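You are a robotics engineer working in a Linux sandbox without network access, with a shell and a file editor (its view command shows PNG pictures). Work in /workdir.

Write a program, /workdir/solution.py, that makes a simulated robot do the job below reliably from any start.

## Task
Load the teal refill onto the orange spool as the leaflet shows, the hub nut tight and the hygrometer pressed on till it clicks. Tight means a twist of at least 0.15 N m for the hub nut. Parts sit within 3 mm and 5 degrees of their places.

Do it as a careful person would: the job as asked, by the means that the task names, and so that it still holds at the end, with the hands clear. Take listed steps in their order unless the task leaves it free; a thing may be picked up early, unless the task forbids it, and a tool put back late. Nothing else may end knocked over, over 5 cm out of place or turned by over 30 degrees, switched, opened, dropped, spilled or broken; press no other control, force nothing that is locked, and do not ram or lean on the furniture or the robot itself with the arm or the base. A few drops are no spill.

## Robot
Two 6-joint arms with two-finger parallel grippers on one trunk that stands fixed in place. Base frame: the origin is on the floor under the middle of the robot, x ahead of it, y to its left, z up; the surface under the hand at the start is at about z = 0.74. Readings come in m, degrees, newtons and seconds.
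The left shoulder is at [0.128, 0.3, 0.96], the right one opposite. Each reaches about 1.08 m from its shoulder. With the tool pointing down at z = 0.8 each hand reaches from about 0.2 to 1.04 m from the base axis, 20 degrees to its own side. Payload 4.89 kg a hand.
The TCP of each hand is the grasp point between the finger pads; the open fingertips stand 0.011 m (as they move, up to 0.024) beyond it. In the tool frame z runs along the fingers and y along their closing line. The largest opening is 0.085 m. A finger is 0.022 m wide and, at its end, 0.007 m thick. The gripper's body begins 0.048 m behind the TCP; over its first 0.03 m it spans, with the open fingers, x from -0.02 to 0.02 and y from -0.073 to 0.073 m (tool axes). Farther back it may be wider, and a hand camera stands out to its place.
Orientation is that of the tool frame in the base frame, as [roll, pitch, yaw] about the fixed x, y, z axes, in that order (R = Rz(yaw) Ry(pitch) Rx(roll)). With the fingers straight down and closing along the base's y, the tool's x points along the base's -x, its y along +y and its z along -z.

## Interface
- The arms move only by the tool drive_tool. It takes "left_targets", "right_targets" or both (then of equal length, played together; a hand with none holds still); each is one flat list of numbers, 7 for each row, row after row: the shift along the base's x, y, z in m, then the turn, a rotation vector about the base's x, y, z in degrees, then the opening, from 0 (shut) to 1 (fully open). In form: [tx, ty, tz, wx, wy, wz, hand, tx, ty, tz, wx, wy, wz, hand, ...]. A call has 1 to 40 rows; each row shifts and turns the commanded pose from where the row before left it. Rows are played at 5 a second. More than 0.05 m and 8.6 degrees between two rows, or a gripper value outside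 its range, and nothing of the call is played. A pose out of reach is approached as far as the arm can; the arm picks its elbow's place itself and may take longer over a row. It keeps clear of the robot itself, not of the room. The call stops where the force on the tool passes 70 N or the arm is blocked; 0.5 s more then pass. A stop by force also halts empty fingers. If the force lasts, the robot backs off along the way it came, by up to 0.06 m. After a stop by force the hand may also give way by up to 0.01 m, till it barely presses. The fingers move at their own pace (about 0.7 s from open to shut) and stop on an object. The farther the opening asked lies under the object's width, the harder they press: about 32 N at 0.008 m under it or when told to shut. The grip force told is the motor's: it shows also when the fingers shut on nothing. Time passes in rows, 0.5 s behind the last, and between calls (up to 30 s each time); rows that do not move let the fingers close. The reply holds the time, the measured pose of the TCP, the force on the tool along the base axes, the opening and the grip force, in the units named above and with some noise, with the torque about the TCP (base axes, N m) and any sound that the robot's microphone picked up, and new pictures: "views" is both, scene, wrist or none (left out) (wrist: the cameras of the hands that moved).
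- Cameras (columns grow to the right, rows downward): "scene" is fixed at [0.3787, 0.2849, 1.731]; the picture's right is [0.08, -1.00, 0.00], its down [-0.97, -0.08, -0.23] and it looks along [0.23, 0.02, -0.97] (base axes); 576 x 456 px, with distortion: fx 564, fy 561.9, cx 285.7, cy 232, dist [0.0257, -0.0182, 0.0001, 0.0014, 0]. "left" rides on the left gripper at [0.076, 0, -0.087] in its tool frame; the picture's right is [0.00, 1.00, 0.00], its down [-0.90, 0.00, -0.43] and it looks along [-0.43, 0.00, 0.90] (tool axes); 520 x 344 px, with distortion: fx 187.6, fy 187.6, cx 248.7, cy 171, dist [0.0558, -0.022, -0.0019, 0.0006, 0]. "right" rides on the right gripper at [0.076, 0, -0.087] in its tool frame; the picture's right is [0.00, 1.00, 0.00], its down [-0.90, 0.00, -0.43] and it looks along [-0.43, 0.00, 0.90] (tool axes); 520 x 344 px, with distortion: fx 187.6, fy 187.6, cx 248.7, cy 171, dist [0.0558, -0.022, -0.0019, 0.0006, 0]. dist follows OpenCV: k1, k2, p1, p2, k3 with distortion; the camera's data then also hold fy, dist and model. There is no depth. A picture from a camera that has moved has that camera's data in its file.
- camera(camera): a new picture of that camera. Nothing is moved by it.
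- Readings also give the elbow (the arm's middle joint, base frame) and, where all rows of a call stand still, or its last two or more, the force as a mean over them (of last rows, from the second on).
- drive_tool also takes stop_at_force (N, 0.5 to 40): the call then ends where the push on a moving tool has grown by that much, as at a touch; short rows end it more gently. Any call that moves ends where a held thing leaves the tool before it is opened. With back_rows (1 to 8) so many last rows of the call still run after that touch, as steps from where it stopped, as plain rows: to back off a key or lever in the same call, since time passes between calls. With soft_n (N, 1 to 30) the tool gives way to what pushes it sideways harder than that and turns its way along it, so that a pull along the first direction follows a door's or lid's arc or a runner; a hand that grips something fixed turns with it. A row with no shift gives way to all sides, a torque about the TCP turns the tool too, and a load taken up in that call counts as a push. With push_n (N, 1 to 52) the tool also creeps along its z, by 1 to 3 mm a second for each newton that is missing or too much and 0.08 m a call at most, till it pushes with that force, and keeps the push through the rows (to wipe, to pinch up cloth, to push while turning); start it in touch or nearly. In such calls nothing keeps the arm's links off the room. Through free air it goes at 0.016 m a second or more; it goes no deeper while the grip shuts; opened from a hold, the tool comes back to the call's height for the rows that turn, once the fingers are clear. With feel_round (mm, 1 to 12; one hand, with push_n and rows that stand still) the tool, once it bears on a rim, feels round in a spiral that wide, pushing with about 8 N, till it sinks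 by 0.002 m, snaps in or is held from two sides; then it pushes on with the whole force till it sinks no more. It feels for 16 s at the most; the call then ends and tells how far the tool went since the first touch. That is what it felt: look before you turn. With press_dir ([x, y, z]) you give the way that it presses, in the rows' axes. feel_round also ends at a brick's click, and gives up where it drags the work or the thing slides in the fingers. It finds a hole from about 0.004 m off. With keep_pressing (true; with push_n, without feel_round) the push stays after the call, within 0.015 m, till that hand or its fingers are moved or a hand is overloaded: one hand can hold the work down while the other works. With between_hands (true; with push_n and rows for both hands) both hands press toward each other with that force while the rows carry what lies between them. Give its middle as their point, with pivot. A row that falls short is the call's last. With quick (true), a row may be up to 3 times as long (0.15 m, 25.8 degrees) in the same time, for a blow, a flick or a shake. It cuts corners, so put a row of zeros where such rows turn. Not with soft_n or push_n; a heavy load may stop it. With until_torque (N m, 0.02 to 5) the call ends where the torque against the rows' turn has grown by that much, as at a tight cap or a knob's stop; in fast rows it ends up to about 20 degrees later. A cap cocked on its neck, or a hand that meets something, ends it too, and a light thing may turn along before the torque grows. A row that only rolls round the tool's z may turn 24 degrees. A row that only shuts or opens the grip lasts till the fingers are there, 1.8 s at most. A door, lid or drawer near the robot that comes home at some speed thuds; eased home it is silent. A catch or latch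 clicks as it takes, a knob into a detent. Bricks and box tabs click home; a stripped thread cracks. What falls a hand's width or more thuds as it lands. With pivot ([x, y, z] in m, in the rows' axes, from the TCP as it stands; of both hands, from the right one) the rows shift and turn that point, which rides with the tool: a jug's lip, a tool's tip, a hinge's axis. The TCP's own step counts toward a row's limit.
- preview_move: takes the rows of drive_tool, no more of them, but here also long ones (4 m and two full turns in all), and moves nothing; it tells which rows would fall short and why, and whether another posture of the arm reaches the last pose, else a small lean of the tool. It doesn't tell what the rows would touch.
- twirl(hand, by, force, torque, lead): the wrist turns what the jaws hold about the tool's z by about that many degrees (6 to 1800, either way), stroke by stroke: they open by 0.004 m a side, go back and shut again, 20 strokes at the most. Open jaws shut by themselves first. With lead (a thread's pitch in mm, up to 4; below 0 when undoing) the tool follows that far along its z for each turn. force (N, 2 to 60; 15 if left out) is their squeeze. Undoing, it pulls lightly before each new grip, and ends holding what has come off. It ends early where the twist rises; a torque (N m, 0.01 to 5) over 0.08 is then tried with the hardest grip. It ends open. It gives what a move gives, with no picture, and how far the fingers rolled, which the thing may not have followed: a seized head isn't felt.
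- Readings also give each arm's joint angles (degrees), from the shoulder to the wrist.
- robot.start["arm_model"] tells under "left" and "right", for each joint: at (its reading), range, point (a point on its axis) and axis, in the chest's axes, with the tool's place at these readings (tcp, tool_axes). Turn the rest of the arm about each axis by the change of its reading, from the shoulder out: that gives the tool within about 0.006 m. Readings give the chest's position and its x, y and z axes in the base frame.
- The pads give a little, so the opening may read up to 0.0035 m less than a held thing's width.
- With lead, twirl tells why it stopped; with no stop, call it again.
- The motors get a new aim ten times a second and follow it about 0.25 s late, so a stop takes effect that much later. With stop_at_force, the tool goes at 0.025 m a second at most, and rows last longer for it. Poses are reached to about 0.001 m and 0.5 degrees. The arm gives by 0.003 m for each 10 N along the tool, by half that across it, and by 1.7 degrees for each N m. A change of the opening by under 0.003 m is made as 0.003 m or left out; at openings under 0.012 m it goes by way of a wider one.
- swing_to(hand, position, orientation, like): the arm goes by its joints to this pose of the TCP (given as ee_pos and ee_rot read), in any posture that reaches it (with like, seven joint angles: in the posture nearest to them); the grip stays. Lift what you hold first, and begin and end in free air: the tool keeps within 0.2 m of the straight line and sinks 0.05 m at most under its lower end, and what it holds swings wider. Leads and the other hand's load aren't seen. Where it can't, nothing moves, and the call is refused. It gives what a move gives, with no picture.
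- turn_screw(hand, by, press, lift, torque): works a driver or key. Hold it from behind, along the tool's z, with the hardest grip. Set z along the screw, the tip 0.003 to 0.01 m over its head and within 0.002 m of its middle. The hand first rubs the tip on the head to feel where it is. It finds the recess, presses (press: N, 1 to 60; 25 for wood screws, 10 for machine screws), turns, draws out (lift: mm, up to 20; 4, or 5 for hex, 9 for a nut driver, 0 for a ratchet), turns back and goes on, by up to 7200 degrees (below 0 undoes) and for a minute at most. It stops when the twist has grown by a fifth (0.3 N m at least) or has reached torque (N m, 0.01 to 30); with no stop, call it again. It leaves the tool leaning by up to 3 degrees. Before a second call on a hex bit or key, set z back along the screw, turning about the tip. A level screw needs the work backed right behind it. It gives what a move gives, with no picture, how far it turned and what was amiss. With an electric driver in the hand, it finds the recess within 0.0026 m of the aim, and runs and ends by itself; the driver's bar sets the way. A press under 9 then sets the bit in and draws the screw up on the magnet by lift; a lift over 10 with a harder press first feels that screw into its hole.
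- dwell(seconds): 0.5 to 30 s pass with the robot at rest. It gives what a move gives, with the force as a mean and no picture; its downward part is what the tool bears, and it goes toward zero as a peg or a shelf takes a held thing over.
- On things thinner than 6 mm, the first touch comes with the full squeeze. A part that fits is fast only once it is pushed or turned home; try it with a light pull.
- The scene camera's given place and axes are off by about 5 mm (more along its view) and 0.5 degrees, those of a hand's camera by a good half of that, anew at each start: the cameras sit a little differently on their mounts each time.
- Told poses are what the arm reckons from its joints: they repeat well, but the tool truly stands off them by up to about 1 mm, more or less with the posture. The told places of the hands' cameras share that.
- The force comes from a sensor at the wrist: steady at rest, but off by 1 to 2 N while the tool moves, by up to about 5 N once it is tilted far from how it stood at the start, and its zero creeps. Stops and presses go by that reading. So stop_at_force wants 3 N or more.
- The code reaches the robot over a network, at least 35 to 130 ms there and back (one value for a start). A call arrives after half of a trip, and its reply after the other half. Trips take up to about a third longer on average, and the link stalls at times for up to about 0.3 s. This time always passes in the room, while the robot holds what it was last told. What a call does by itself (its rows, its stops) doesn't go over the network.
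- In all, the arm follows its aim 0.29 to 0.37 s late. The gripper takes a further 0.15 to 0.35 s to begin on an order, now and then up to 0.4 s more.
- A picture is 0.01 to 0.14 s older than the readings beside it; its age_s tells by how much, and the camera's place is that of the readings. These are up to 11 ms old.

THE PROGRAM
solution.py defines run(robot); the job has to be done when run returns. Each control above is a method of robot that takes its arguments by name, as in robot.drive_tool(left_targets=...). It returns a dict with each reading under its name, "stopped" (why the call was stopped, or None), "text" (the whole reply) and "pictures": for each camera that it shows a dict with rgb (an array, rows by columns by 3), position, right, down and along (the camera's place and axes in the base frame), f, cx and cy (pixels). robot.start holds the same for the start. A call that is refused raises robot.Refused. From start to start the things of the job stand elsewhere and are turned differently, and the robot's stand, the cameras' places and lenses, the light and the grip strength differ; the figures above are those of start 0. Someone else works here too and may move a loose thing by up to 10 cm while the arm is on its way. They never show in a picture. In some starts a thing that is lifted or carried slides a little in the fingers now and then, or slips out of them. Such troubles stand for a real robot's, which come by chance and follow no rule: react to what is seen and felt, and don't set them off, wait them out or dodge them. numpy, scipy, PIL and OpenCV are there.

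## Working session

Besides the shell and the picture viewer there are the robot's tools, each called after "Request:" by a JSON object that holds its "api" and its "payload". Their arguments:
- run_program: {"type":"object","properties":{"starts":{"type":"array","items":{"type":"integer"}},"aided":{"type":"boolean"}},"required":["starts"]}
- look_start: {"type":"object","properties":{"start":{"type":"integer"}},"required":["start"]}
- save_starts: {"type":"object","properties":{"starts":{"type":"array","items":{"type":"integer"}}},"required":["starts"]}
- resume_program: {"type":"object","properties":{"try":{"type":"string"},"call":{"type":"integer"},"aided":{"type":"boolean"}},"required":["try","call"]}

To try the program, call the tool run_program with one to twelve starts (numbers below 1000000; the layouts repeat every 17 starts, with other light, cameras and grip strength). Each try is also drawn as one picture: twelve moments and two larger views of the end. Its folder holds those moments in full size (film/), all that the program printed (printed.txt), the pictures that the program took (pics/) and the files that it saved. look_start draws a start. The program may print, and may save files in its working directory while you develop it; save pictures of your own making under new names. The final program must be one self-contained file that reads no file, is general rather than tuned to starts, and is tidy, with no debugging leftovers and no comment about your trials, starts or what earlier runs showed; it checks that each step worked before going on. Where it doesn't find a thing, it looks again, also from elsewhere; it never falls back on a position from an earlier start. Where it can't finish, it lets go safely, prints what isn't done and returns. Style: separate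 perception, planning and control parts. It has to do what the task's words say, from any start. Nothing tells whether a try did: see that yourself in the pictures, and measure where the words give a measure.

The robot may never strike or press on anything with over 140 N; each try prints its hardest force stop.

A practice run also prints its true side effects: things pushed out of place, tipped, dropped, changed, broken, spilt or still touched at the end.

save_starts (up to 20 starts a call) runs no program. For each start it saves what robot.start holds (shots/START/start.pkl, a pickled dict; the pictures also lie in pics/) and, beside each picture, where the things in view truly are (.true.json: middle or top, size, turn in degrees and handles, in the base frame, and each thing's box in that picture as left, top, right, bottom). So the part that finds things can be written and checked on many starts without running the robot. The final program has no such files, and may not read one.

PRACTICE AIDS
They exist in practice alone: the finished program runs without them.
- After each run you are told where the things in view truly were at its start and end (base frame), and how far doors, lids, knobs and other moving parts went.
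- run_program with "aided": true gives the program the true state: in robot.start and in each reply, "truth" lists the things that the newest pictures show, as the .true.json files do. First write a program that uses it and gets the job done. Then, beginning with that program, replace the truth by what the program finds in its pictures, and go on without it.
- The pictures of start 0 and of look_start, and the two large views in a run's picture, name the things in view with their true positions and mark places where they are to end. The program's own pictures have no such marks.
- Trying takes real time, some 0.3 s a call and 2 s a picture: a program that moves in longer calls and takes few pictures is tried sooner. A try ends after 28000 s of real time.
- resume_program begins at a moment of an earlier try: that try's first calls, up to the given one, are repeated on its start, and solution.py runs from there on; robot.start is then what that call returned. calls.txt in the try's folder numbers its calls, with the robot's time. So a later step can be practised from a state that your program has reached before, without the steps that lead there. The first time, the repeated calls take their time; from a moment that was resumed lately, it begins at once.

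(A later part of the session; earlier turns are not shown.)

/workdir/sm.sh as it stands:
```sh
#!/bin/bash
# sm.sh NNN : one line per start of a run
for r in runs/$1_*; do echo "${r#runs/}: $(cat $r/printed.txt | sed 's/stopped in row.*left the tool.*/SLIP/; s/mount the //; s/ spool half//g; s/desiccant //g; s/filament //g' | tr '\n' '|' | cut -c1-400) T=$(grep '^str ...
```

Request:
{"api": "run_program", "payload": {"starts": [85,93,102,110,119,127,79,80,81,82,83,84]}}

```text
start 85: the program ran to its end; ended at 563 s after 209 calls; force stops 0; side effects: none; picture: runs/025_start85/film.png
truly, at the start (base frame, m): lower spool half middle [0.586, 0.221, 0.784], turned 91.0 degrees; filament refill middle [0.48, 0.409, 0.767], turned -12.0 degrees; upper spool half middle [0.727, 0.482, 0.759], turned -90.0 degrees; desiccant pod middle [0.779, 0.1, 0.755], turned -179.0 degrees; hub nut middle [0.725, 0.348, 0.755], turned -90.0 degrees; hygrometer middle [0.787, 0.346, 0.757], turned -178.0 degrees; axis driver middle [0.57, 0.024, 0.766], turned 90.0 degrees; extruder driver middle [0.628, 0.024, 0.766], turned -90.0 degrees; extruder driver middle [0.57, 0.08, 0.766], turned -90.0 degrees; axis driver middle [0.628, 0.08, 0.766], turned 90.0 degrees; axis driver middle [0.686, 0.024, 0.766], turned -90.0 degrees; control board middle [0.576, -0.152, 0.776], turned -90.0 degrees; axis driver middle [0.686, 0.08, 0.766], turned -90.0 degrees; electronics board middle [0.618, -0.152, 0.749], turned -90.0 degrees; fan bridge middle [0.7, -0.152, 0.755], turned -90.0 degrees; control board leaflet middle [0.852, -0.152, 0.873], turned -90.0 degrees
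truly, at the end (base frame, m): lower spool half middle [0.588, 0.22, 0.784], turned 85.0 degrees; filament refill middle [0.588, 0.22, 0.773], turned -23.0 degrees; upper spool half middle [0.588, 0.22, 0.798], turned -167.0 degrees; desiccant pod middle [0.587, 0.219, 0.795], turned -103.0 degrees; hub nut middle [0.588, 0.22, 0.815], turned -147.0 degrees; hygrometer middle [0.587, 0.219, 0.839], turned 178.0 degrees; spool board middle [0.653, 0.37, 0.744], turned -90.0 degrees; extruder driver middle [0.57, 0.08, 0.766], turned -90.0 degrees; axis driver middle [0.628, 0.08, 0.766], turned 90.0 degrees; computer module middle [0.56, -0.324, 0.765], turned -90.0 degrees; axis driver middle [0.686, 0.08, 0.766], turned -90.0 degrees; axis driver middle [0.57, 0.024, 0.766], turned 90.0 degrees; extruder driver middle [0.628, 0.024, 0.766], turned -90.0 degrees; control board middle [0.576, -0.152, 0.776], turned -90.0 degrees; radio module middle [0.56, -0.398, 0.763], turned -90.0 degrees; blade fuse middle [0.62, -0.302, 0.761], turned -90.0 degrees
mount the filament refill: the filament refill has moved
mount the desiccant pod: stopped in row 11 (left hand): the held thing left the tool; the commanded pose is now the measured one
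The spool is loaded.

start 93: the program ran to its end; ended at 566 s after 210 calls; force stops 0; side effects: none; picture: runs/025_start93/film.png
truly, at the start (base frame, m): lower spool half middle [0.585, 0.244, 0.784], turned -92.0 degrees; filament refill middle [0.514, 0.419, 0.769], turned 46.0 degrees; upper spool half middle [0.732, 0.477, 0.759], turned -92.0 degrees; desiccant pod middle [0.791, 0.098, 0.757], turned 0.0 degrees; hub nut middle [0.752, 0.347, 0.755], turned -155.0 degrees; hygrometer middle [0.706, 0.244, 0.757], turned -163.0 degrees; axis driver middle [0.57, 0.024, 0.766], turned 90.0 degrees; extruder driver middle [0.628, 0.024, 0.766], turned -90.0 degrees; extruder driver middle [0.57, 0.08, 0.766], turned -90.0 degrees; axis driver middle [0.628, 0.08, 0.766], turned 90.0 degrees; axis driver middle [0.686, 0.024, 0.766], turned -90.0 degrees; axis driver middle [0.686, 0.08, 0.766], turned -90.0 degrees; control board middle [0.576, -0.152, 0.776], turned -90.0 degrees; electronics board middle [0.618, -0.152, 0.749], turned -90.0 degrees; fan bridge middle [0.7, -0.152, 0.755], turned -90.0 degrees; spool board middle [0.655, 0.367, 0.744], turned -92.0 degrees
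truly, at the end (base frame, m): lower spool half middle [0.584, 0.244, 0.784], turned -90.0 degrees; filament refill middle [0.583, 0.245, 0.773], turned 54.0 degrees; upper spool half middle [0.584, 0.245, 0.798], turned -18.0 degrees; desiccant pod middle [0.583, 0.245, 0.795], turned 79.0 degrees; hub nut middle [0.584, 0.244, 0.815], turned 153.0 degrees; hygrometer middle [0.583, 0.245, 0.839], turned -165.0 degrees; spool board middle [0.655, 0.367, 0.744], turned -92.0 degrees; extruder driver middle [0.57, 0.08, 0.766], turned -90.0 degrees; axis driver middle [0.628, 0.08, 0.766], turned 90.0 degrees; computer module middle [0.56, -0.324, 0.765], turned -90.0 degrees; axis driver middle [0.686, 0.08, 0.766], turned -90.0 degrees; axis driver middle [0.57, 0.024, 0.766], turned 90.0 degrees; extruder driver middle [0.628, 0.024, 0.766], turned -90.0 degrees; control board middle [0.576, -0.152, 0.776], turned -90.0 degrees; radio module middle [0.56, -0.398, 0.763], turned -90.0 degrees; blade fuse middle [0.62, -0.302, 0.761], turned -90.0 degrees
mount the filament refill: the filament refill did not find its seat
mount the hygrometer: the hygrometer has moved
The spool is loaded.

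start 102: the program ran to its end; ended at 483 s after 184 calls; force stops 0; side effects: none; picture: runs/025_start102/film.png
truly, at the start (base frame, m): lower spool half middle [0.586, 0.221, 0.784], turned 91.0 degrees; filament refill middle [0.48, 0.409, 0.767], turned -12.0 degrees; upper spool half middle [0.727, 0.482, 0.759], turned -90.0 degrees; desiccant pod middle [0.779, 0.1, 0.755], turned -179.0 degrees; hub nut middle [0.725, 0.348, 0.755], turned -90.0 degrees; hygrometer middle [0.787, 0.346, 0.757], turned -178.0 degrees; axis driver middle [0.57, 0.024, 0.766], turned 90.0 degrees; extruder driver middle [0.57, 0.08, 0.766], turned -90.0 degrees; extruder driver middle [0.628, 0.024, 0.766], turned -90.0 degrees; axis driver middle [0.628, 0.08, 0.766], turned 90.0 degrees; axis driver middle [0.686, 0.024, 0.766], turned -90.0 degrees; axis driver middle [0.686, 0.08, 0.766], turned -90.0 degrees; control board middle [0.576, -0.152, 0.776], turned -90.0 degrees; electronics board middle [0.618, -0.152, 0.749], turned -90.0 degrees; fan bridge middle [0.7, -0.152, 0.755], turned -90.0 degrees; computer module middle [0.56, -0.324, 0.765], turned -90.0 degrees
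truly, at the end (base frame, m): lower spool half middle [0.585, 0.226, 0.784], turned 89.0 degrees; filament refill middle [0.586, 0.226, 0.773], turned -19.0 degrees; upper spool half middle [0.585, 0.226, 0.798], turned -163.0 degrees; desiccant pod middle [0.585, 0.225, 0.795], turned -97.0 degrees; hub nut middle [0.585, 0.226, 0.815], turned -148.0 degrees; hygrometer middle [0.585, 0.225, 0.839], turned 174.0 degrees; spool board middle [0.653, 0.37, 0.744], turned -90.0 degrees; extruder driver middle [0.57, 0.08, 0.766], turned -90.0 degrees; axis driver middle [0.628, 0.08, 0.766], turned 90.0 degrees; computer module middle [0.56, -0.324, 0.765], turned -90.0 degrees; axis driver middle [0.686, 0.08, 0.766], turned -90.0 degrees; axis driver middle [0.57, 0.024, 0.766], turned 90.0 degrees; control board middle [0.576, -0.152, 0.776], turned -90.0 degrees; extruder driver middle [0.628, 0.024, 0.766], turned -90.0 degrees; radio module middle [0.56, -0.398, 0.763], turned -90.0 degrees; blade fuse middle [0.62, -0.302, 0.761], turned -90.0 degrees
mount the filament refill: the filament refill has moved
The spool is loaded.

start 110: the program ran to its end; ended at 447 s after 171 calls; force stops 0; side effects: none; picture: runs/025_start110/film.png
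truly, at the start (base frame, m): lower spool half middle [0.585, 0.244, 0.784], turned -92.0 degrees; filament refill middle [0.514, 0.419, 0.769], turned 46.0 degrees; upper spool half middle [0.732, 0.477, 0.759], turned -92.0 degrees; desiccant pod middle [0.791, 0.098, 0.757], turned 0.0 degrees; hub nut middle [0.752, 0.347, 0.755], turned -155.0 degrees; hygrometer middle [0.706, 0.244, 0.757], turned -163.0 degrees; axis driver middle [0.57, 0.024, 0.766], turned 90.0 degrees; extruder driver middle [0.57, 0.08, 0.766], turned -90.0 degrees; extruder driver middle [0.628, 0.024, 0.766], turned -90.0 degrees; axis driver middle [0.628, 0.08, 0.766], turned 90.0 degrees; axis driver middle [0.686, 0.024, 0.766], turned -90.0 degrees; axis driver middle [0.686, 0.08, 0.766], turned -90.0 degrees; control board middle [0.576, -0.152, 0.776], turned -90.0 degrees; electronics board middle [0.618, -0.152, 0.749], turned -90.0 degrees; fan bridge middle [0.7, -0.152, 0.755], turned -90.0 degrees
truly, at the end (base frame, m): lower spool half middle [0.588, 0.242, 0.784], turned -90.0 degrees; filament refill middle [0.588, 0.242, 0.773], turned 53.0 degrees; upper spool half middle [0.588, 0.242, 0.798], turned -162.0 degrees; desiccant pod middle [0.588, 0.242, 0.795], turned 116.0 degrees; hub nut middle [0.588, 0.242, 0.815], turned 153.0 degrees; hygrometer middle [0.588, 0.242, 0.839], turned -165.0 degrees; spool board middle [0.655, 0.367, 0.744], turned -92.0 degrees; extruder driver middle [0.57, 0.08, 0.766], turned -90.0 degrees; axis driver middle [0.628, 0.08, 0.766], turned 90.0 degrees; computer module middle [0.56, -0.324, 0.765], turned -90.0 degrees; axis driver middle [0.686, 0.08, 0.766], turned -90.0 degrees; axis driver middle [0.57, 0.024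, 0.766], turned 90.0 degrees; extruder driver middle [0.628, 0.024, 0.766], turned -90.0 degrees; control board middle [0.576, -0.152, 0.776], turned -90.0 degrees; radio module middle [0.56, -0.398, 0.763], turned -90.0 degrees; blade fuse middle [0.62, -0.302, 0.761], turned -90.0 degrees
The spool is loaded.

start 119: the program ran to its end; ended at 486 s after 188 calls; force stops 0; side effects: none; picture: runs/025_start119/film.png
truly, at the start (base frame, m): lower spool half middle [0.586, 0.221, 0.784], turned 91.0 degrees; filament refill middle [0.48, 0.409, 0.767], turned -12.0 degrees; upper spool half middle [0.727, 0.482, 0.759], turned -90.0 degrees; desiccant pod middle [0.779, 0.1, 0.755], turned -179.0 degrees; hub nut middle [0.725, 0.348, 0.755], turned -90.0 degrees; hygrometer middle [0.787, 0.346, 0.757], turned -178.0 degrees; axis driver middle [0.57, 0.024, 0.766], turned 90.0 degrees; extruder driver middle [0.57, 0.08, 0.766], turned -90.0 degrees; extruder driver middle [0.628, 0.024, 0.766], turned -90.0 degrees; axis driver middle [0.628, 0.08, 0.766], turned 90.0 degrees; axis driver middle [0.686, 0.024, 0.766], turned -90.0 degrees; axis driver middle [0.686, 0.08, 0.766], turned -90.0 degrees; control board middle [0.576, -0.152, 0.776], turned -90.0 degrees; electronics board middle [0.618, -0.152, 0.749], turned -90.0 degrees; fan bridge middle [0.7, -0.152, 0.755], turned -90.0 degrees; control board leaflet middle [0.852, -0.152, 0.873], turned -90.0 degrees
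truly, at the end (base frame, m): lower spool half middle [0.589, 0.223, 0.784], turned 89.0 degrees; filament refill middle [0.589, 0.223, 0.773], turned -19.0 degrees; upper spool half middle [0.589, 0.223, 0.798], turned -163.0 degrees; desiccant pod middle [0.589, 0.223, 0.795], turned -104.0 degrees; hub nut middle [0.589, 0.223, 0.815], turned 163.0 degrees; hygrometer middle [0.589, 0.223, 0.839], turned 176.0 degrees; spool board middle [0.653, 0.37, 0.744], turned -90.0 degrees; extruder driver middle [0.57, 0.08, 0.766], turned -90.0 degrees; axis driver middle [0.628, 0.08, 0.766], turned 90.0 degrees; computer module middle [0.56, -0.324, 0.765], turned -90.0 degrees; axis driver middle [0.686, 0.08, 0.766], turned -90.0 degrees; axis driver middle [0.57, 0.024, 0.766], turned 90.0 degrees; extruder driver middle [0.628, 0.024, 0.766], turned -90.0 degrees; control board middle [0.576, -0.152, 0.776], turned -90.0 degrees; radio module middle [0.56, -0.398, 0.763], turned -90.0 degrees; blade fuse middle [0.62, -0.302, 0.761], turned -90.0 degrees
mount the hub nut: the hub nut has moved
The spool is loaded.

start 127: the program ran to its end; ended at 512 s after 193 calls; force stops 0; side effects: none; picture: runs/025_start127/film.png
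truly, at the start (base frame, m): lower spool half middle [0.585, 0.244, 0.784], turned -92.0 degrees; filament refill middle [0.514, 0.419, 0.769], turned 46.0 degrees; upper spool half middle [0.732, 0.477, 0.759], turned -92.0 degrees; desiccant pod middle [0.791, 0.098, 0.757], turned 0.0 degrees; hub nut middle [0.752, 0.347, 0.755], turned -155.0 degrees; hygrometer middle [0.706, 0.244, 0.757], turned -163.0 degrees; extruder driver middle [0.57, 0.08, 0.766], turned -90.0 degrees; axis driver middle [0.57, 0.024, 0.766], turned 90.0 degrees; axis driver middle [0.628, 0.08, 0.766], turned 90.0 degrees; extruder driver middle [0.628, 0.024, 0.766], turned -90.0 degrees; axis driver middle [0.686, 0.08, 0.766], turned -90.0 degrees; axis driver middle [0.686, 0.024, 0.766], turned -90.0 degrees; control board middle [0.576, -0.152, 0.776], turned -90.0 degrees; electronics board middle [0.618, -0.152, 0.749], turned -90.0 degrees; fan bridge middle [0.7, -0.152, 0.755], turned -90.0 degrees; control board leaflet middle [0.852, -0.152, 0.873], turned -90.0 degrees
truly, at the end (base frame, m): lower spool half middle [0.586, 0.247, 0.784], turned -97.0 degrees; filament refill middle [0.586, 0.247, 0.773], turned 45.0 degrees; upper spool half middle [0.586, 0.247, 0.798], turned -25.0 degrees; desiccant pod middle [0.586, 0.247, 0.795], turned 74.0 degrees; hub nut middle [0.586, 0.247, 0.815], turned 147.0 degrees; hygrometer middle [0.586, 0.247, 0.839], turned -153.0 degrees; spool board middle [0.655, 0.367, 0.744], turned -92.0 degrees; extruder driver middle [0.57, 0.08, 0.766], turned -90.0 degrees; axis driver middle [0.628, 0.08, 0.766], turned 90.0 degrees; computer module middle [0.56, -0.324, 0.765], turned -90.0 degrees; axis driver middle [0.686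, 0.08, 0.766], turned -90.0 degrees; axis driver middle [0.57, 0.024, 0.766], turned 90.0 degrees; extruder driver middle [0.628, 0.024, 0.766], turned -90.0 degrees; control board middle [0.576, -0.152, 0.776], turned -90.0 degrees; radio module middle [0.56, -0.398, 0.763], turned -90.0 degrees; blade fuse middle [0.62, -0.302, 0.761], turned -90.0 degrees
The spool is loaded.

start 79: the program ran to its end; ended at 358 s after 148 calls; force stops 0; side effects: none; picture: runs/025_start79/film.png
truly, at the start (base frame, m): lower spool half middle [0.495, 0.263, 0.784], turned -2.0 degrees; filament refill middle [0.494, 0.48, 0.769], turned 7.0 degrees; upper spool half middle [0.677, 0.532, 0.759], turned -90.0 degrees; desiccant pod middle [0.73, 0.299, 0.791], turned -120.0 degrees; hub nut middle [0.675, 0.398, 0.755], turned -90.0 degrees; hygrometer middle [0.673, 0.332, 0.757], turned 83.0 degrees; axis driver middle [0.52, 0.074, 0.766], turned 90.0 degrees; extruder driver middle [0.52, 0.13, 0.766], turned -90.0 degrees; extruder driver middle [0.578, 0.074, 0.766], turned -90.0 degrees; axis driver middle [0.578, 0.13, 0.766], turned 90.0 degrees; axis driver middle [0.636, 0.074, 0.766], turned -90.0 degrees; axis driver middle [0.636, 0.13, 0.766], turned -90.0 degrees; control board middle [0.526, -0.102, 0.776], turned -90.0 degrees; electronics board middle [0.568, -0.102, 0.749], turned -90.0 degrees; fan bridge middle [0.65, -0.102, 0.755], turned -90.0 degrees; spool board middle [0.603, 0.42, 0.744], turned -90.0 degrees
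truly, at the end (base frame, m): lower spool half middle [0.497, 0.266, 0.784], turned -5.0 degrees; filament refill middle [0.497, 0.266, 0.773], turned 14.0 degrees; upper spool half middle [0.497, 0.266, 0.798], turned -148.0 degrees; desiccant pod middle [0.497, 0.266, 0.795], turned -127.0 degrees; hub nut middle [0.497, 0.266, 0.815], turned -104.0 degrees; hygrometer middle [0.497, 0.266, 0.839], turned 86.0 degrees; spool board middle [0.603, 0.42, 0.744], turned -90.0 degrees; computer module middle [0.51, -0.274, 0.765], turned -90.0 degrees; extruder driver middle [0.52, 0.13, 0.766], turned -90.0 degrees; axis driver middle [0.578, 0.13, 0.766], turned 90.0 degrees; radio module middle [0.51, -0.348, 0.763], turned -90.0 degrees; blade fuse middle [0.57, -0.252, 0.761], turned -90.0 degrees; axis driver middle [0.636, 0.13, 0.766], turned -90.0 degrees; blade fuse middle [0.57, -0.307, 0.761], turned -90.0 degrees; axis driver middle [0.52, 0.074, 0.766], turned 90.0 degrees; control board middle [0.526, -0.102, 0.776], turned -90.0 degrees
The spool is loaded.

start 80: the program ran to its end; ended at 368 s after 145 calls; force stops 0; side effects: none; picture: runs/025_start80/film.png
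truly, at the start (base frame, m): lower spool half middle [0.671, 0.223, 0.784], turned -4.0 degrees; filament refill middle [0.659, 0.409, 0.769], turned -93.0 degrees; upper spool half middle [0.829, 0.482, 0.759], turned -90.0 degrees; desiccant pod middle [0.886, 0.192, 0.791], turned -14.0 degrees; hub nut middle [0.827, 0.348, 0.755], turned -90.0 degrees; hygrometer middle [0.861, 0.274, 0.757], turned 37.0 degrees; axis driver middle [0.67, 0.024, 0.766], turned 90.0 degrees; extruder driver middle [0.67, 0.08, 0.766], turned -90.0 degrees; extruder driver middle [0.728, 0.024, 0.766], turned -90.0 degrees; axis driver middle [0.728, 0.08, 0.766], turned 90.0 degrees; control board middle [0.676, -0.152, 0.776], turned -90.0 degrees; axis driver middle [0.786, 0.024, 0.766], turned -90.0 degrees; axis driver middle [0.786, 0.08, 0.766], turned -90.0 degrees; electronics board middle [0.718, -0.152, 0.749], turned -90.0 degrees; fan bridge middle [0.8, -0.152, 0.755], turned -90.0 degrees; computer module middle [0.66, -0.324, 0.765], turned -90.0 degrees
truly, at the end (base frame, m): lower spool half middle [0.673, 0.223, 0.784], turned -7.0 degrees; filament refill middle [0.674, 0.223, 0.773], turned -116.0 degrees; upper spool half middle [0.674, 0.224, 0.798], turned -151.0 degrees; desiccant pod middle [0.673, 0.223, 0.795], turned -19.0 degrees; hub nut middle [0.673, 0.223, 0.815], turned -151.0 degrees; hygrometer middle [0.673, 0.223, 0.839], turned 38.0 degrees; spool board middle [0.755, 0.369, 0.744], turned -90.0 degrees; extruder driver middle [0.67, 0.08, 0.766], turned -90.0 degrees; axis driver middle [0.728, 0.08, 0.766], turned 90.0 degrees; axis driver middle [0.786, 0.08, 0.766], turned -90.0 degrees; axis driver middle [0.67, 0.024,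 0.766], turned 90.0 degrees; extruder driver middle [0.728, 0.024, 0.766], turned -90.0 degrees; axis driver middle [0.786, 0.024, 0.766], turned -90.0 degrees; computer module middle [0.66, -0.324, 0.765], turned -90.0 degrees; spool leaflet middle [1.022, 0.37, 0.873], turned -90.0 degrees; radio module middle [0.66, -0.398, 0.763], turned -90.0 degrees
The spool is loaded.

start 81: the program ran to its end; ended at 398 s after 161 calls; force stops 0; side effects: none; picture: runs/025_start81/film.png
truly, at the start (base frame, m): lower spool half middle [0.538, 0.256, 0.784], turned 4.0 degrees; filament refill middle [0.517, 0.437, 0.769], turned -69.0 degrees; upper spool half middle [0.696, 0.477, 0.759], turned -88.0 degrees; desiccant pod middle [0.706, 0.171, 0.791], turned 40.0 degrees; hub nut middle [0.721, 0.343, 0.755], turned -18.0 degrees; hygrometer middle [0.72, 0.261, 0.757], turned -88.0 degrees; axis driver middle [0.57, 0.024, 0.766], turned 90.0 degrees; extruder driver middle [0.57, 0.08, 0.766], turned -90.0 degrees; extruder driver middle [0.628, 0.024, 0.766], turned -90.0 degrees; axis driver middle [0.628, 0.08, 0.766], turned 90.0 degrees; axis driver middle [0.686, 0.024, 0.766], turned -90.0 degrees; axis driver middle [0.686, 0.08, 0.766], turned -90.0 degrees; control board middle [0.576, -0.152, 0.776], turned -90.0 degrees; electronics board middle [0.618, -0.152, 0.749], turned -90.0 degrees; fan bridge middle [0.7, -0.152, 0.755], turned -90.0 degrees; spool board middle [0.625, 0.363, 0.744], turned -88.0 degrees
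truly, at the end (base frame, m): lower spool half middle [0.541, 0.26, 0.784], turned 2.0 degrees; filament refill middle [0.541, 0.26, 0.773], turned -71.0 degrees; upper spool half middle [0.542, 0.26, 0.798], turned -142.0 degrees; desiccant pod middle [0.541, 0.26, 0.795], turned 51.0 degrees; hub nut middle [0.541, 0.26, 0.815], turned -71.0 degrees; hygrometer middle [0.541, 0.26, 0.839], turned -92.0 degrees; spool board middle [0.625, 0.363, 0.744], turned -88.0 degrees; extruder driver middle [0.57, 0.08, 0.766], turned -90.0 degrees; axis driver middle [0.628, 0.08, 0.766], turned 90.0 degrees; computer module middle [0.56, -0.324, 0.765], turned -90.0 degrees; axis driver middle [0.686, 0.08, 0.766], turned -90.0 degrees; axis driver middle [0.57, 0.024, 0.766], turned 90.0 degrees; extruder driver middle [0.628, 0.024, 0.766], turned -90.0 degrees; control board middle [0.576, -0.152, 0.776], turned -90.0 degrees; radio module middle [0.56, -0.398, 0.763], turned -90.0 degrees; blade fuse middle [0.62, -0.302, 0.761], turned -90.0 degrees
mount the upper spool half: the upper spool half has moved
The spool is loaded.

start 82: the program ran to its end; ended at 444 s after 179 calls; force stops 0; side effects: none; picture: runs/025_start82/film.png
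truly, at the start (base frame, m): lower spool half middle [0.407, 0.354, 0.783], turned 25.0 degrees; filament refill middle [0.453, 0.585, 0.769], turned -115.0 degrees; upper spool half middle [0.648, 0.577, 0.759], turned -90.0 degrees; desiccant pod middle [0.716, 0.275, 0.791], turned -71.0 degrees; hub nut middle [0.564, 0.414, 0.755], turned 56.0 degrees; hygrometer middle [0.57, 0.281, 0.757], turned 144.0 degrees; spool board middle [0.574, 0.464, 0.744], turned -90.0 degrees; axis driver middle [0.57, 0.124, 0.766], turned 90.0 degrees; extruder driver middle [0.57, 0.18, 0.766], turned -90.0 degrees; extruder driver middle [0.628, 0.124, 0.766], turned -90.0 degrees; control board middle [0.576, -0.052, 0.776], turned -90.0 degrees; axis driver middle [0.628, 0.18, 0.766], turned 90.0 degrees; electronics board middle [0.618, -0.052, 0.749], turned -90.0 degrees; axis driver middle [0.686, 0.124, 0.766], turned -90.0 degrees; axis driver middle [0.686, 0.18, 0.766], turned -90.0 degrees; fan bridge middle [0.7, -0.052, 0.755], turned -90.0 degrees
truly, at the end (base frame, m): lower spool half middle [0.458, 0.366, 0.784], turned 18.0 degrees; filament refill middle [0.459, 0.366, 0.773], turned -109.0 degrees; upper spool half middle [0.458, 0.367, 0.798], turned -162.0 degrees; hub nut middle [0.458, 0.366, 0.815], turned -2.0 degrees; hygrometer middle [0.457, 0.366, 0.839], turned 148.0 degrees; spool board middle [0.575, 0.464, 0.744], turned -90.0 degrees; extruder driver middle [0.57, 0.18, 0.766], turned -90.0 degrees; computer module middle [0.56, -0.224, 0.765], turned -90.0 degrees; radio module middle [0.56, -0.298, 0.763], turned -90.0 degrees; axis driver middle [0.628, 0.18, 0.766], turned 90.0 degrees; axis driver middle [0.57, 0.124, 0.766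], turned 90.0 degrees; blade fuse middle [0.62, -0.257, 0.761], turned -90.0 degrees; blade fuse middle [0.62, -0.202, 0.761], turned -90.0 degrees; blower middle [0.578, -0.397, 0.764], turned -90.0 degrees; axis driver middle [0.686, 0.18, 0.766], turned -90.0 degrees; extruder driver middle [0.628, 0.124, 0.766], turned -90.0 degrees
The spool is loaded.

start 83: the program ran to its end; ended at 524 s after 196 calls; force stops 0; side effects: none; picture: runs/025_start83/film.png
truly, at the start (base frame, m): lower spool half middle [0.532, 0.269, 0.784], turned -86.0 degrees; filament refill middle [0.507, 0.464, 0.769], turned -110.0 degrees; upper spool half middle [0.727, 0.482, 0.759], turned -90.0 degrees; desiccant pod middle [0.737, 0.168, 0.791], turned 154.0 degrees; hub nut middle [0.725, 0.348, 0.755], turned -90.0 degrees; hygrometer middle [0.776, 0.279, 0.757], turned -59.0 degrees; axis driver middle [0.57, 0.024, 0.766], turned 90.0 degrees; extruder driver middle [0.57, 0.08, 0.766], turned -90.0 degrees; extruder driver middle [0.628, 0.024, 0.766], turned -90.0 degrees; axis driver middle [0.628, 0.08, 0.766], turned 90.0 degrees; axis driver middle [0.686, 0.024, 0.766], turned -90.0 degrees; axis driver middle [0.686, 0.08, 0.766], turned -90.0 degrees; control board middle [0.576, -0.152, 0.776], turned -90.0 degrees; electronics board middle [0.618, -0.152, 0.749], turned -90.0 degrees; fan bridge middle [0.7, -0.152, 0.755], turned -90.0 degrees; spool board middle [0.653, 0.37, 0.744], turned -90.0 degrees
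truly, at the end (base frame, m): lower spool half middle [0.537, 0.268, 0.784], turned -86.0 degrees; filament refill middle [0.537, 0.268, 0.773], turned -141.0 degrees; upper spool half middle [0.537, 0.267, 0.798], turned -15.0 degrees; desiccant pod middle [0.536, 0.268, 0.795], turned -99.0 degrees; hub nut middle [0.537, 0.268, 0.815], turned -144.0 degrees; hygrometer middle [0.536, 0.268, 0.839], turned -55.0 degrees; spool board middle [0.653, 0.37, 0.744], turned -90.0 degrees; extruder driver middle [0.57, 0.08, 0.766], turned -90.0 degrees; axis driver middle [0.628, 0.08, 0.766], turned 90.0 degrees; computer module middle [0.56, -0.324, 0.765], turned -90.0 degrees; axis driver middle [0.686, 0.08, 0.766], turned -90.0 degrees; axis driver middle [0.57, 0.024, 0.766], turned 90.0 degrees; extruder driver middle [0.628, 0.024, 0.766], turned -90.0 degrees; control board middle [0.576, -0.152, 0.776], turned -90.0 degrees; radio module middle [0.56, -0.398, 0.763], turned -90.0 degrees; blade fuse middle [0.62, -0.302, 0.761], turned -90.0 degrees
mount the upper spool half: the upper spool half has moved
mount the desiccant pod: stopped in row 6 (left hand): the held thing left the tool; the commanded pose is now the measured one
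The spool is loaded.

start 84: the program ran to its end; ended at 362 s after 147 calls; force stops 0; side effects: none; picture: runs/025_start84/film.png
truly, at the start (base frame, m): lower spool half middle [0.587, 0.245, 0.784], turned -90.0 degrees; filament refill middle [0.531, 0.493, 0.769], turned -35.0 degrees; upper spool half middle [0.727, 0.482, 0.759], turned -90.0 degrees; desiccant pod middle [0.706, 0.167, 0.791], turned 39.0 degrees; hub nut middle [0.725, 0.348, 0.755], turned -90.0 degrees; hygrometer middle [0.757, 0.276, 0.757], turned 51.0 degrees; axis driver middle [0.57, 0.024, 0.766], turned 90.0 degrees; extruder driver middle [0.57, 0.08, 0.766], turned -90.0 degrees; extruder driver middle [0.628, 0.024, 0.766], turned -90.0 degrees; axis driver middle [0.628, 0.08, 0.766], turned 90.0 degrees; axis driver middle [0.686, 0.024, 0.766], turned -90.0 degrees; axis driver middle [0.686, 0.08, 0.766], turned -90.0 degrees; control board middle [0.576, -0.152, 0.776], turned -90.0 degrees; spool board middle [0.653, 0.37, 0.744], turned -90.0 degrees; electronics board middle [0.618, -0.152, 0.749], turned -90.0 degrees
truly, at the end (base frame, m): lower spool half middle [0.589, 0.244, 0.784], turned -92.0 degrees; filament refill middle [0.59, 0.244, 0.773], turned 15.0 degrees; upper spool half middle [0.59, 0.245, 0.798], turned -164.0 degrees; desiccant pod middle [0.589, 0.244, 0.795], turned 36.0 degrees; hub nut middle [0.589, 0.244, 0.815], turned -144.0 degrees; hygrometer middle [0.589, 0.244, 0.839], turned 46.0 degrees; spool board middle [0.653, 0.37, 0.744], turned -90.0 degrees; extruder driver middle [0.57, 0.08, 0.766], turned -90.0 degrees; axis driver middle [0.628, 0.08, 0.766], turned 90.0 degrees; computer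 module middle [0.56, -0.324, 0.765], turned -90.0 degrees; axis driver middle [0.686, 0.08, 0.766], turned -90.0 degrees; axis driver middle [0.57, 0.024, 0.766], turned 90.0 degrees; extruder driver middle [0.628, 0.024, 0.766], turned -90.0 degrees; control board middle [0.576, -0.152, 0.776], turned -90.0 degrees; radio module middle [0.56, -0.398, 0.763], turned -90.0 degrees; blade fuse middle [0.62, -0.302, 0.761], turned -90.0 degrees
The spool is loaded.
```

```bash
cd /workdir; ./sm.sh 025; cat tr.sh; grep -n -B2 -A32 'release' runs/025_start93/trace.txt | head -90 | cut -c1-230
```

```text
025_start102: refill: the refill has moved|The spool is loaded.| T=T0.35 n=5 snap 
025_start110: The spool is loaded.| T=T0.40 n=5 snap 
025_start119: hub nut: the hub nut has moved|The spool is loaded.| T=T0.40 n=6 snap 
025_start127: The spool is loaded.| T=T0.27 n=5 snap 
025_start79: The spool is loaded.| T=T0.34 n=5 snap 
025_start80: The spool is loaded.| T=T0.40 n=5 snap 
025_start81: upper: the upper has moved|The spool is loaded.| T=T0.30 n=5 snap 
025_start82: The spool is loaded.| T=T0.40 n=5 snap 
025_start83: upper: the upper has moved|pod: SLIP|The spool is loaded.| T=T0.40 n=5 snap 
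025_start84: The spool is loaded.| T=T0.40 n=5 snap 
025_start85: refill: the refill has moved|pod: SLIP|The spool is loaded.| T=T0.40 n=5 thud snap 
025_start93: refill: the refill did not find its seat|hygrometer: the hygrometer has moved|The spool is loaded.| T=T0.40 n=5 snap 
#!/bin/bash
# tr.sh run from-pattern [lines]: condensed trace
sed -n "/$2/,\$p" runs/$1/trace.txt | grep -v '^    ' | sed 's/true tilt/tt/; s/ spool half//; s/desiccant //; s/filament //; s/firm\/slid/fs/' | cut -c1-165 | head -${3:-40}
25-[12] held filament refill q0.64 n292 c[0.5803 0.3518 0.8774] tilt 0.9 yaw -37 vs exp [ 0.5 -0.1  0.4] 0.6 firm/slid 0.64/0.66
26-[12] spool lower spool half q0.70 n250 c[0.585  0.2448 0.7845] tilt 0.0 yaw 16
27:release [0.5857 0.1941 0.8003] y2 l0 o0.027 c0.03
28-    83.5 l [0.5854, 0.1947, 0.876] y2 l0.7 F [-0.4, 1.0, -1.8] T 0.0 w 0.0227 33.7 
29-[13] held filament refill q0.66 n280 c[0.5846 0.2454 0.8484] tilt 0.2 yaw -38 vs exp [ 0.  -0.2  0.2] 0.1 firm/slid 0.66/0.66
30-[13] spool lower spool half q0.72 n350 c[0.5847 0.2448 0.7845] tilt 0.0 yaw 16
31:release [0.5856 0.1943 0.8001] y2 l0 o0.027 c0.03
32-    85.5 l [0.5855, 0.1945, 0.8753] y2 l0.7 F [0.1, 0.4, -1.8] T 0.0 w 0.0227 33.7 
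33-    90.0 l [0.5863, 0.1938, 0.808] y2 l0.4 F [0.0, 1.2, -2.1] T -0.01 w 0.0227 33.3 {'stop_at_force': 4.0} TOUCH
34-lower 7.9 
35-    107.6 l [0.5855, 0.194, 0.8061] y2 l0.3 F [0.5, 0.8, 3.4] T -0.14 w 0.0227 33.7 {'push_n': 4.0, 'feel_round': 4} the left tool went since the first touch: [-0.0002, 0.0, -0.0006]
36-lower 6.0 
37-    113.2 l [0.5847, 0.1936, 0.8982] y1 l0.4 F [0.1, 0.7, -3.2] T -0.03 w 0.0227 33.5 {'stop_at_force': 15.0}
38-    115.8 l [0.5821, 0.3022, 0.9052] y2 l0.9 F [-0.4, 0.1, -1.8] T -0.02 w 0.0227 34.0 
39-[14] held filament refill q0.63 n291 c[0.5811 0.3527 0.8721] tilt 0.4 yaw -38 vs exp [ 0.4 -0.1 -5.4] 0.3 firm/slid 0.12/0.63
40-[14] spool lower spool half q0.68 n240 c[0.5849 0.2449 0.7845] tilt 0.0 yaw 17
41:release [0.5868 0.1946 0.8057] y4 l1 o0.027 c0.03
42-    119.9 l [0.5865, 0.1948, 0.8808] y3 l0.6 F [-0.4, 0.5, -2.5] T -0.01 w 0.0227 34.3 
43-[15] held filament refill q0.63 n285 c[0.5847 0.2455 0.8478] tilt 0.1 yaw -37 vs exp [ 0.  0. -0.] 0.0 firm/slid 0.63/0.64
44-[15] spool lower spool half q0.73 n333 c[0.5845 0.2449 0.7845] tilt 0.0 yaw 17
45:release [0.5864 0.1946 0.8056] y4 l1 o0.027 c0.03
46-    121.9 l [0.5867, 0.1948, 0.8812] y4 l0.8 F [-0.6, 0.5, -2.1] T -0.01 w 0.0227 34.2 
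47-    126.8 l [0.5863, 0.1942, 0.8063] y4 l0.4 F [0.4, 0.9, -1.1] T -0.03 w 0.0227 33.6 {'stop_at_force': 4.0} TOUCH
48-lower 0.7 
49-    128.1 l [0.5863, 0.1943, 0.8065] y4 l0.4 F [0.1, 0.9, 0.5] T -0.02 w 0.0272 0.1 
50-    130.5 l [0.586, 0.194, 0.8367] y4 l0.4 F [0.5, 0.8, -0.4] T -0.05 w 0.0272 0.0 {'stop_at_force': 10.0}
51-    132.7 l [0.6124, 0.2579, 0.8769] y25 l0.2 F [-0.3, 0.2, 1.1] T -0.03 w 0.0848 0.1 
52-    135.8 l [0.6116, 0.2323, 0.8768] y-25 l0.1 F [-0.5, 1.0, 0.2] T -0.02 w 0.0848 0.0 
53-[17] seated filament refill q0.64 n685 c[0.5837 0.2448 0.773 ] tilt 0.3 yaw -36 vs exp [-0.4 -0.3  0.2] 0.3
54-    138.9 l [0.6606, 0.3816, 0.8797] y-25 l0.1 F [0.0, 0.9, 0.9] T -0.03 w 0.0848 0.0 
55-    142.0 l [0.6541, 0.3875, 0.8802] y25 l0.1 F [0.1, 0.4, -0.1] T -0.04 w 0.0848 0.0 
56-[19] locate upper spool half q0.73 n431 c[0.7319 0.4785 0.7598] tilt 0.0 yaw 16
57-grasp [0.735  0.4723 0.7828] y-63 l25 o0.078 c0.36
58-    148.9 l [0.744, 0.4551, 0.8239] y-63 l25.3 F [0.6, 1.5, 2.4] T 0.04 w 0.0781 0.1 
59-    152.2 l [0.7353, 0.4723, 0.783] y-63 l24.9 F [0.5, 1.3, 1.2] T 0.03 w 0.0781 0.0 {'stop_at_force': 4.0}
60-    154.7 l [0.7353, 0.4722, 0.7832] y-63 l24.9 F [0.2, 1.7, 1.5] T 0.02 w 0.0538 33.5 
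61-    156.8 l [0.7356, 0.4723, 0.8028] y-63 l24.9 F [0.7, 1.4, 0.7] T 0.02 w 0.0538 34.2 
62-    161.7 l [0.5718, 0.3595, 0.8927] y9 l24.8 F [-0.6, 0.7, 0.9] T 0.01 w 0.0538 33.3 
63-[21] held upper spool half q0.72 n341 c[0.5657 0.3585 0.8676] tilt 0.2 yaw 89 vs exp [ 1.6 -0.1 -1.4] 0.3 firm/slid 0.72/0.84
64-[21] spool lower spool half q0.59 n198 c[0.584  0.2448 0.7845] tilt 0.0 yaw 17
65:release [0.5894 0.2461 0.8233] y10 l25 o0.074 c0.00
66-    164.7 l [0.5891, 0.2454, 0.8628] y10 l24.9 F [-0.8, 0.6, 1.6] T 0.0 w 0.0538 33.0 
67-[22] held upper spool half q0.74 n338 c[0.5834 0.2443 0.8376] tilt 0.1 yaw 89 vs exp [ 0.   0.  -0.3] 0.1 firm/slid 0.74/0.78
68-[22] spool lower spool half q0.59 n198 c[0.584  0.2448 0.7845] tilt 0.0 yaw 17
69:release [0.5894 0.2461 0.8237] y10 l25 o0.074 c0.00
70-    166.8 l [0.5894, 0.2462, 0.8637] y10 l24.9 F [-0.4, 0.1, 1.2] T -0.03 w 0.0538 33.2 
71-    170.0 l [0.5901, 0.2461, 0.8249] y10 l25.0 F [-0.4, 0.3, 2.8] T 0.0 w 0.0538 33.5 {'stop_at_force': 8.0} TOUCH
72-lower 1.2 
73-    171.8 l [0.59, 0.246, 0.8249] y10 l25.0 F [-0.6, 0.6, 2.1] T 0.01 w 0.0739 0.0 
74-    174.1 l [0.59, 0.246, 0.855] y10 l25.0 F [-1.0, 0.0, 2.2] T -0.03 w 0.0739 0.1 {'stop_at_force': 10.0}
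75-    176.7 l [0.6107, 0.2576, 0.8895] y25 l0.1 F [-0.1, 0.3, 0.5] T -0.04 w 0.0848 0.0 
76-    179.8 l [0.6116, 0.2323, 0.8884] y-25 l0.1 F [0.1, 0.7, -0.5] T -0.01 w 0.0848 0.0 
77-[24] seated upper spool half q0.80 n674 c[0.5837 0.2453 0.7989] tilt 0.4 yaw 90 vs exp [-0.6  0.2  0.4] 0.4
78-    183.4 l [0.7794, 0.3362, 0.8767] y-25 l0.1 F [0.3, 0.4, 0.2] T -0.04 w 0.0848 0.1 
79-    186.5 l [0.7789, 0.3618, 0.8769] y25 l0.0 F [-0.3, 1.1, 0.4] T -0.03 w 0.0848 0.1 
80-[26] locate hub nut q0.76 n273 c[0.7515 0.3484 0.7549] tilt 0.0 yaw 0
81-grasp [0.7515 0.3484 0.7713] y0 l0 o0.079 c0.00
82-    190.8 l [0.7521, 0.3483, 0.816] y0 l0.1 F [0.2, 0.7, 0.5] T -0.02 w 0.08 0.1 
83-    194.1 l [0.7519, 0.3482, 0.7718] y-0 l0.0 F [0.4, 0.6, 0.8] T -0.01 w 0.08 0.1 {'stop_at_force': 4.0}
84-    196.3 l [0.7519, 0.3481, 0.7718] y-0 l0.0 F [0.2, 0.8, 0.7] T -0.01 w 0.055 33.1 
85-    198.5 l [0.7515, 0.3482, 0.7915] y-0 l0.0 F [0.3, 1.1, -0.3] T -0.04 w 0.055 33.0 
86-    204.3 l [0.55, 0.2097, 0.8803] y137 l0.1 F [0.5, 0.9, 0.2] T -0.05 w 0.055 33.8 
87-[28] held hub nut q0.69 n162 c[0.5491 0.2111 0.8636] tilt 0.3 yaw 137 vs exp [-0.8  0.9  0.1] 0.2 firm/slid 0.69/0.70
88-[28] spool lower spool half q0.67 n274 c[0.584  0.2455 0.7845] tilt 0.0 yaw 17
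89:release [0.5845 0.2449 0.8317] y137 l0 o0.075 c0.00
90-    207.0 l [0.5843, 0.2448, 0.8509] y137 l0.3 F [-0.1, 1.4, 0.5] T -0.02 w 0.055 33.4 
91-[29] held hub nut q0.57 n157 c[0.5834 0.2458 0.834 ] tilt 0.1 yaw 138 vs exp [-0.   0.1  0. ] 0.1 firm/slid 0.57/0.58
92-[29] spool lower spool half q0.64 n532 c[0.5839 0.2454 0.7845] tilt 0.0 yaw 17
93:release [0.5844 0.2447 0.8317] y136 l0 o0.075 c0.00
94-    209.2 l [0.5843, 0.2449, 0.8509] y136 l0.6 F [-0.2, 0.9, 0.0] T -0.02 w 0.055 33.5 
95-    211.7 l [0.5845, 0.2446, 0.8403] y136 l0.2 F [0.8, 0.7, 1.1] T -0.05 w 0.055 33.7 {'stop_at_force': 8.0} TOUCH
96-lower 8.6 
97-    224.1 l [0.5844, 0.246, 0.8379] y-127 l0.1 F [-1.3, 1.0, 7.9] T 0.01 w 0.055 33.2 {'push_n': 8.0, 'until_torque': 0.12}
98-    225.1 l [0.5845, 0.2459, 0.8379] y-134 l0.1 F [-0.5, 1.6, 5.6] T -0.02 w 0.055 33.4 {'push_n': 8.0, 'until_torque': 0.12}
99-    226.0 l [0.5845, 0.2459, 0.8379] y-134 l0.1 F [-0.1, 1.6, 3.2] T -0.03 w 0.055 33.8 
100-stroke -270 False T0.03 z 6.2 6.2 
101-    227.8 l [0.5845, 0.246, 0.8368] y-134 l0.1 F [0.5, 1.1, 0.6] T -0.04 w 0.071 0.0 
102-    235.8 l [0.5844, 0.2462, 0.8366] y135 l0.2 F [0.5, 0.7, 0.4] T -0.02 w 0.071 0.1 
103-    238.3 l [0.5844, 0.2462, 0.8368] y135 l0.2 F [0.6, 0.6, 0.4] T -0.03 w 0.055 33.8 
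104-    247.1 l [0.5836, 0.2451, 0.8342] y-135 l0.3 F [1.6, -2.6, 6.7] T 0.02 w 0.055 33.3 {'push_n': 8.0, 'until_torque': 0.12}
105-    248.1 l [0.5832, 0.2456, 0.8342] y-135 l0.3 F [1.7, -1.3, 2.8] T -0.01 w 0.055 34.1 
106-stroke -269 False T0.05 z 3.6 3.6 
107-    249.7 l [0.5834, 0.2458, 0.833] y-135 l0.3 F [-0.1, 0.8, 0.2] T -0.03 w 0.071 0.0 
108-    257.7 l [0.5832, 0.2455, 0.8362] y135 l0.4 F [0.9, 0.3, 0.3] T -0.02 w 0.071 0.0 
109-    260.2 l [0.5832, 0.2456, 0.8364] y135 l0.4 F [0.6, 0.5, 0.0] T -0.02 w 0.055 33.5 
110-    269.0 l [0.5848, 0.2447, 0.8338] y-135 l0.4 F [1.7, 2.2, 6.5] T -0.02 w 0.055 34.3 {'push_n': 8.0, 'until_torque': 0.12}
111-    270.0 l [0.5842, 0.2444, 0.8337] y-135 l0.4 F [2.3, 1.4, 2.8] T -0.04 w 0.055 33.2 
112-stroke -270 False T0.00 z 0.9 1.0 
113-    271.5 l [0.5838, 0.2446, 0.8325] y-135 l0.4 F [0.3, 0.3, 0.1] T -0.02 w 0.071 0.0 
114-    279.6 l [0.5835, 0.2445, 0.8324] y135 l0.3 F [0.2, 1.3, 0.3] T -0.03 w 0.071 0.1 
```

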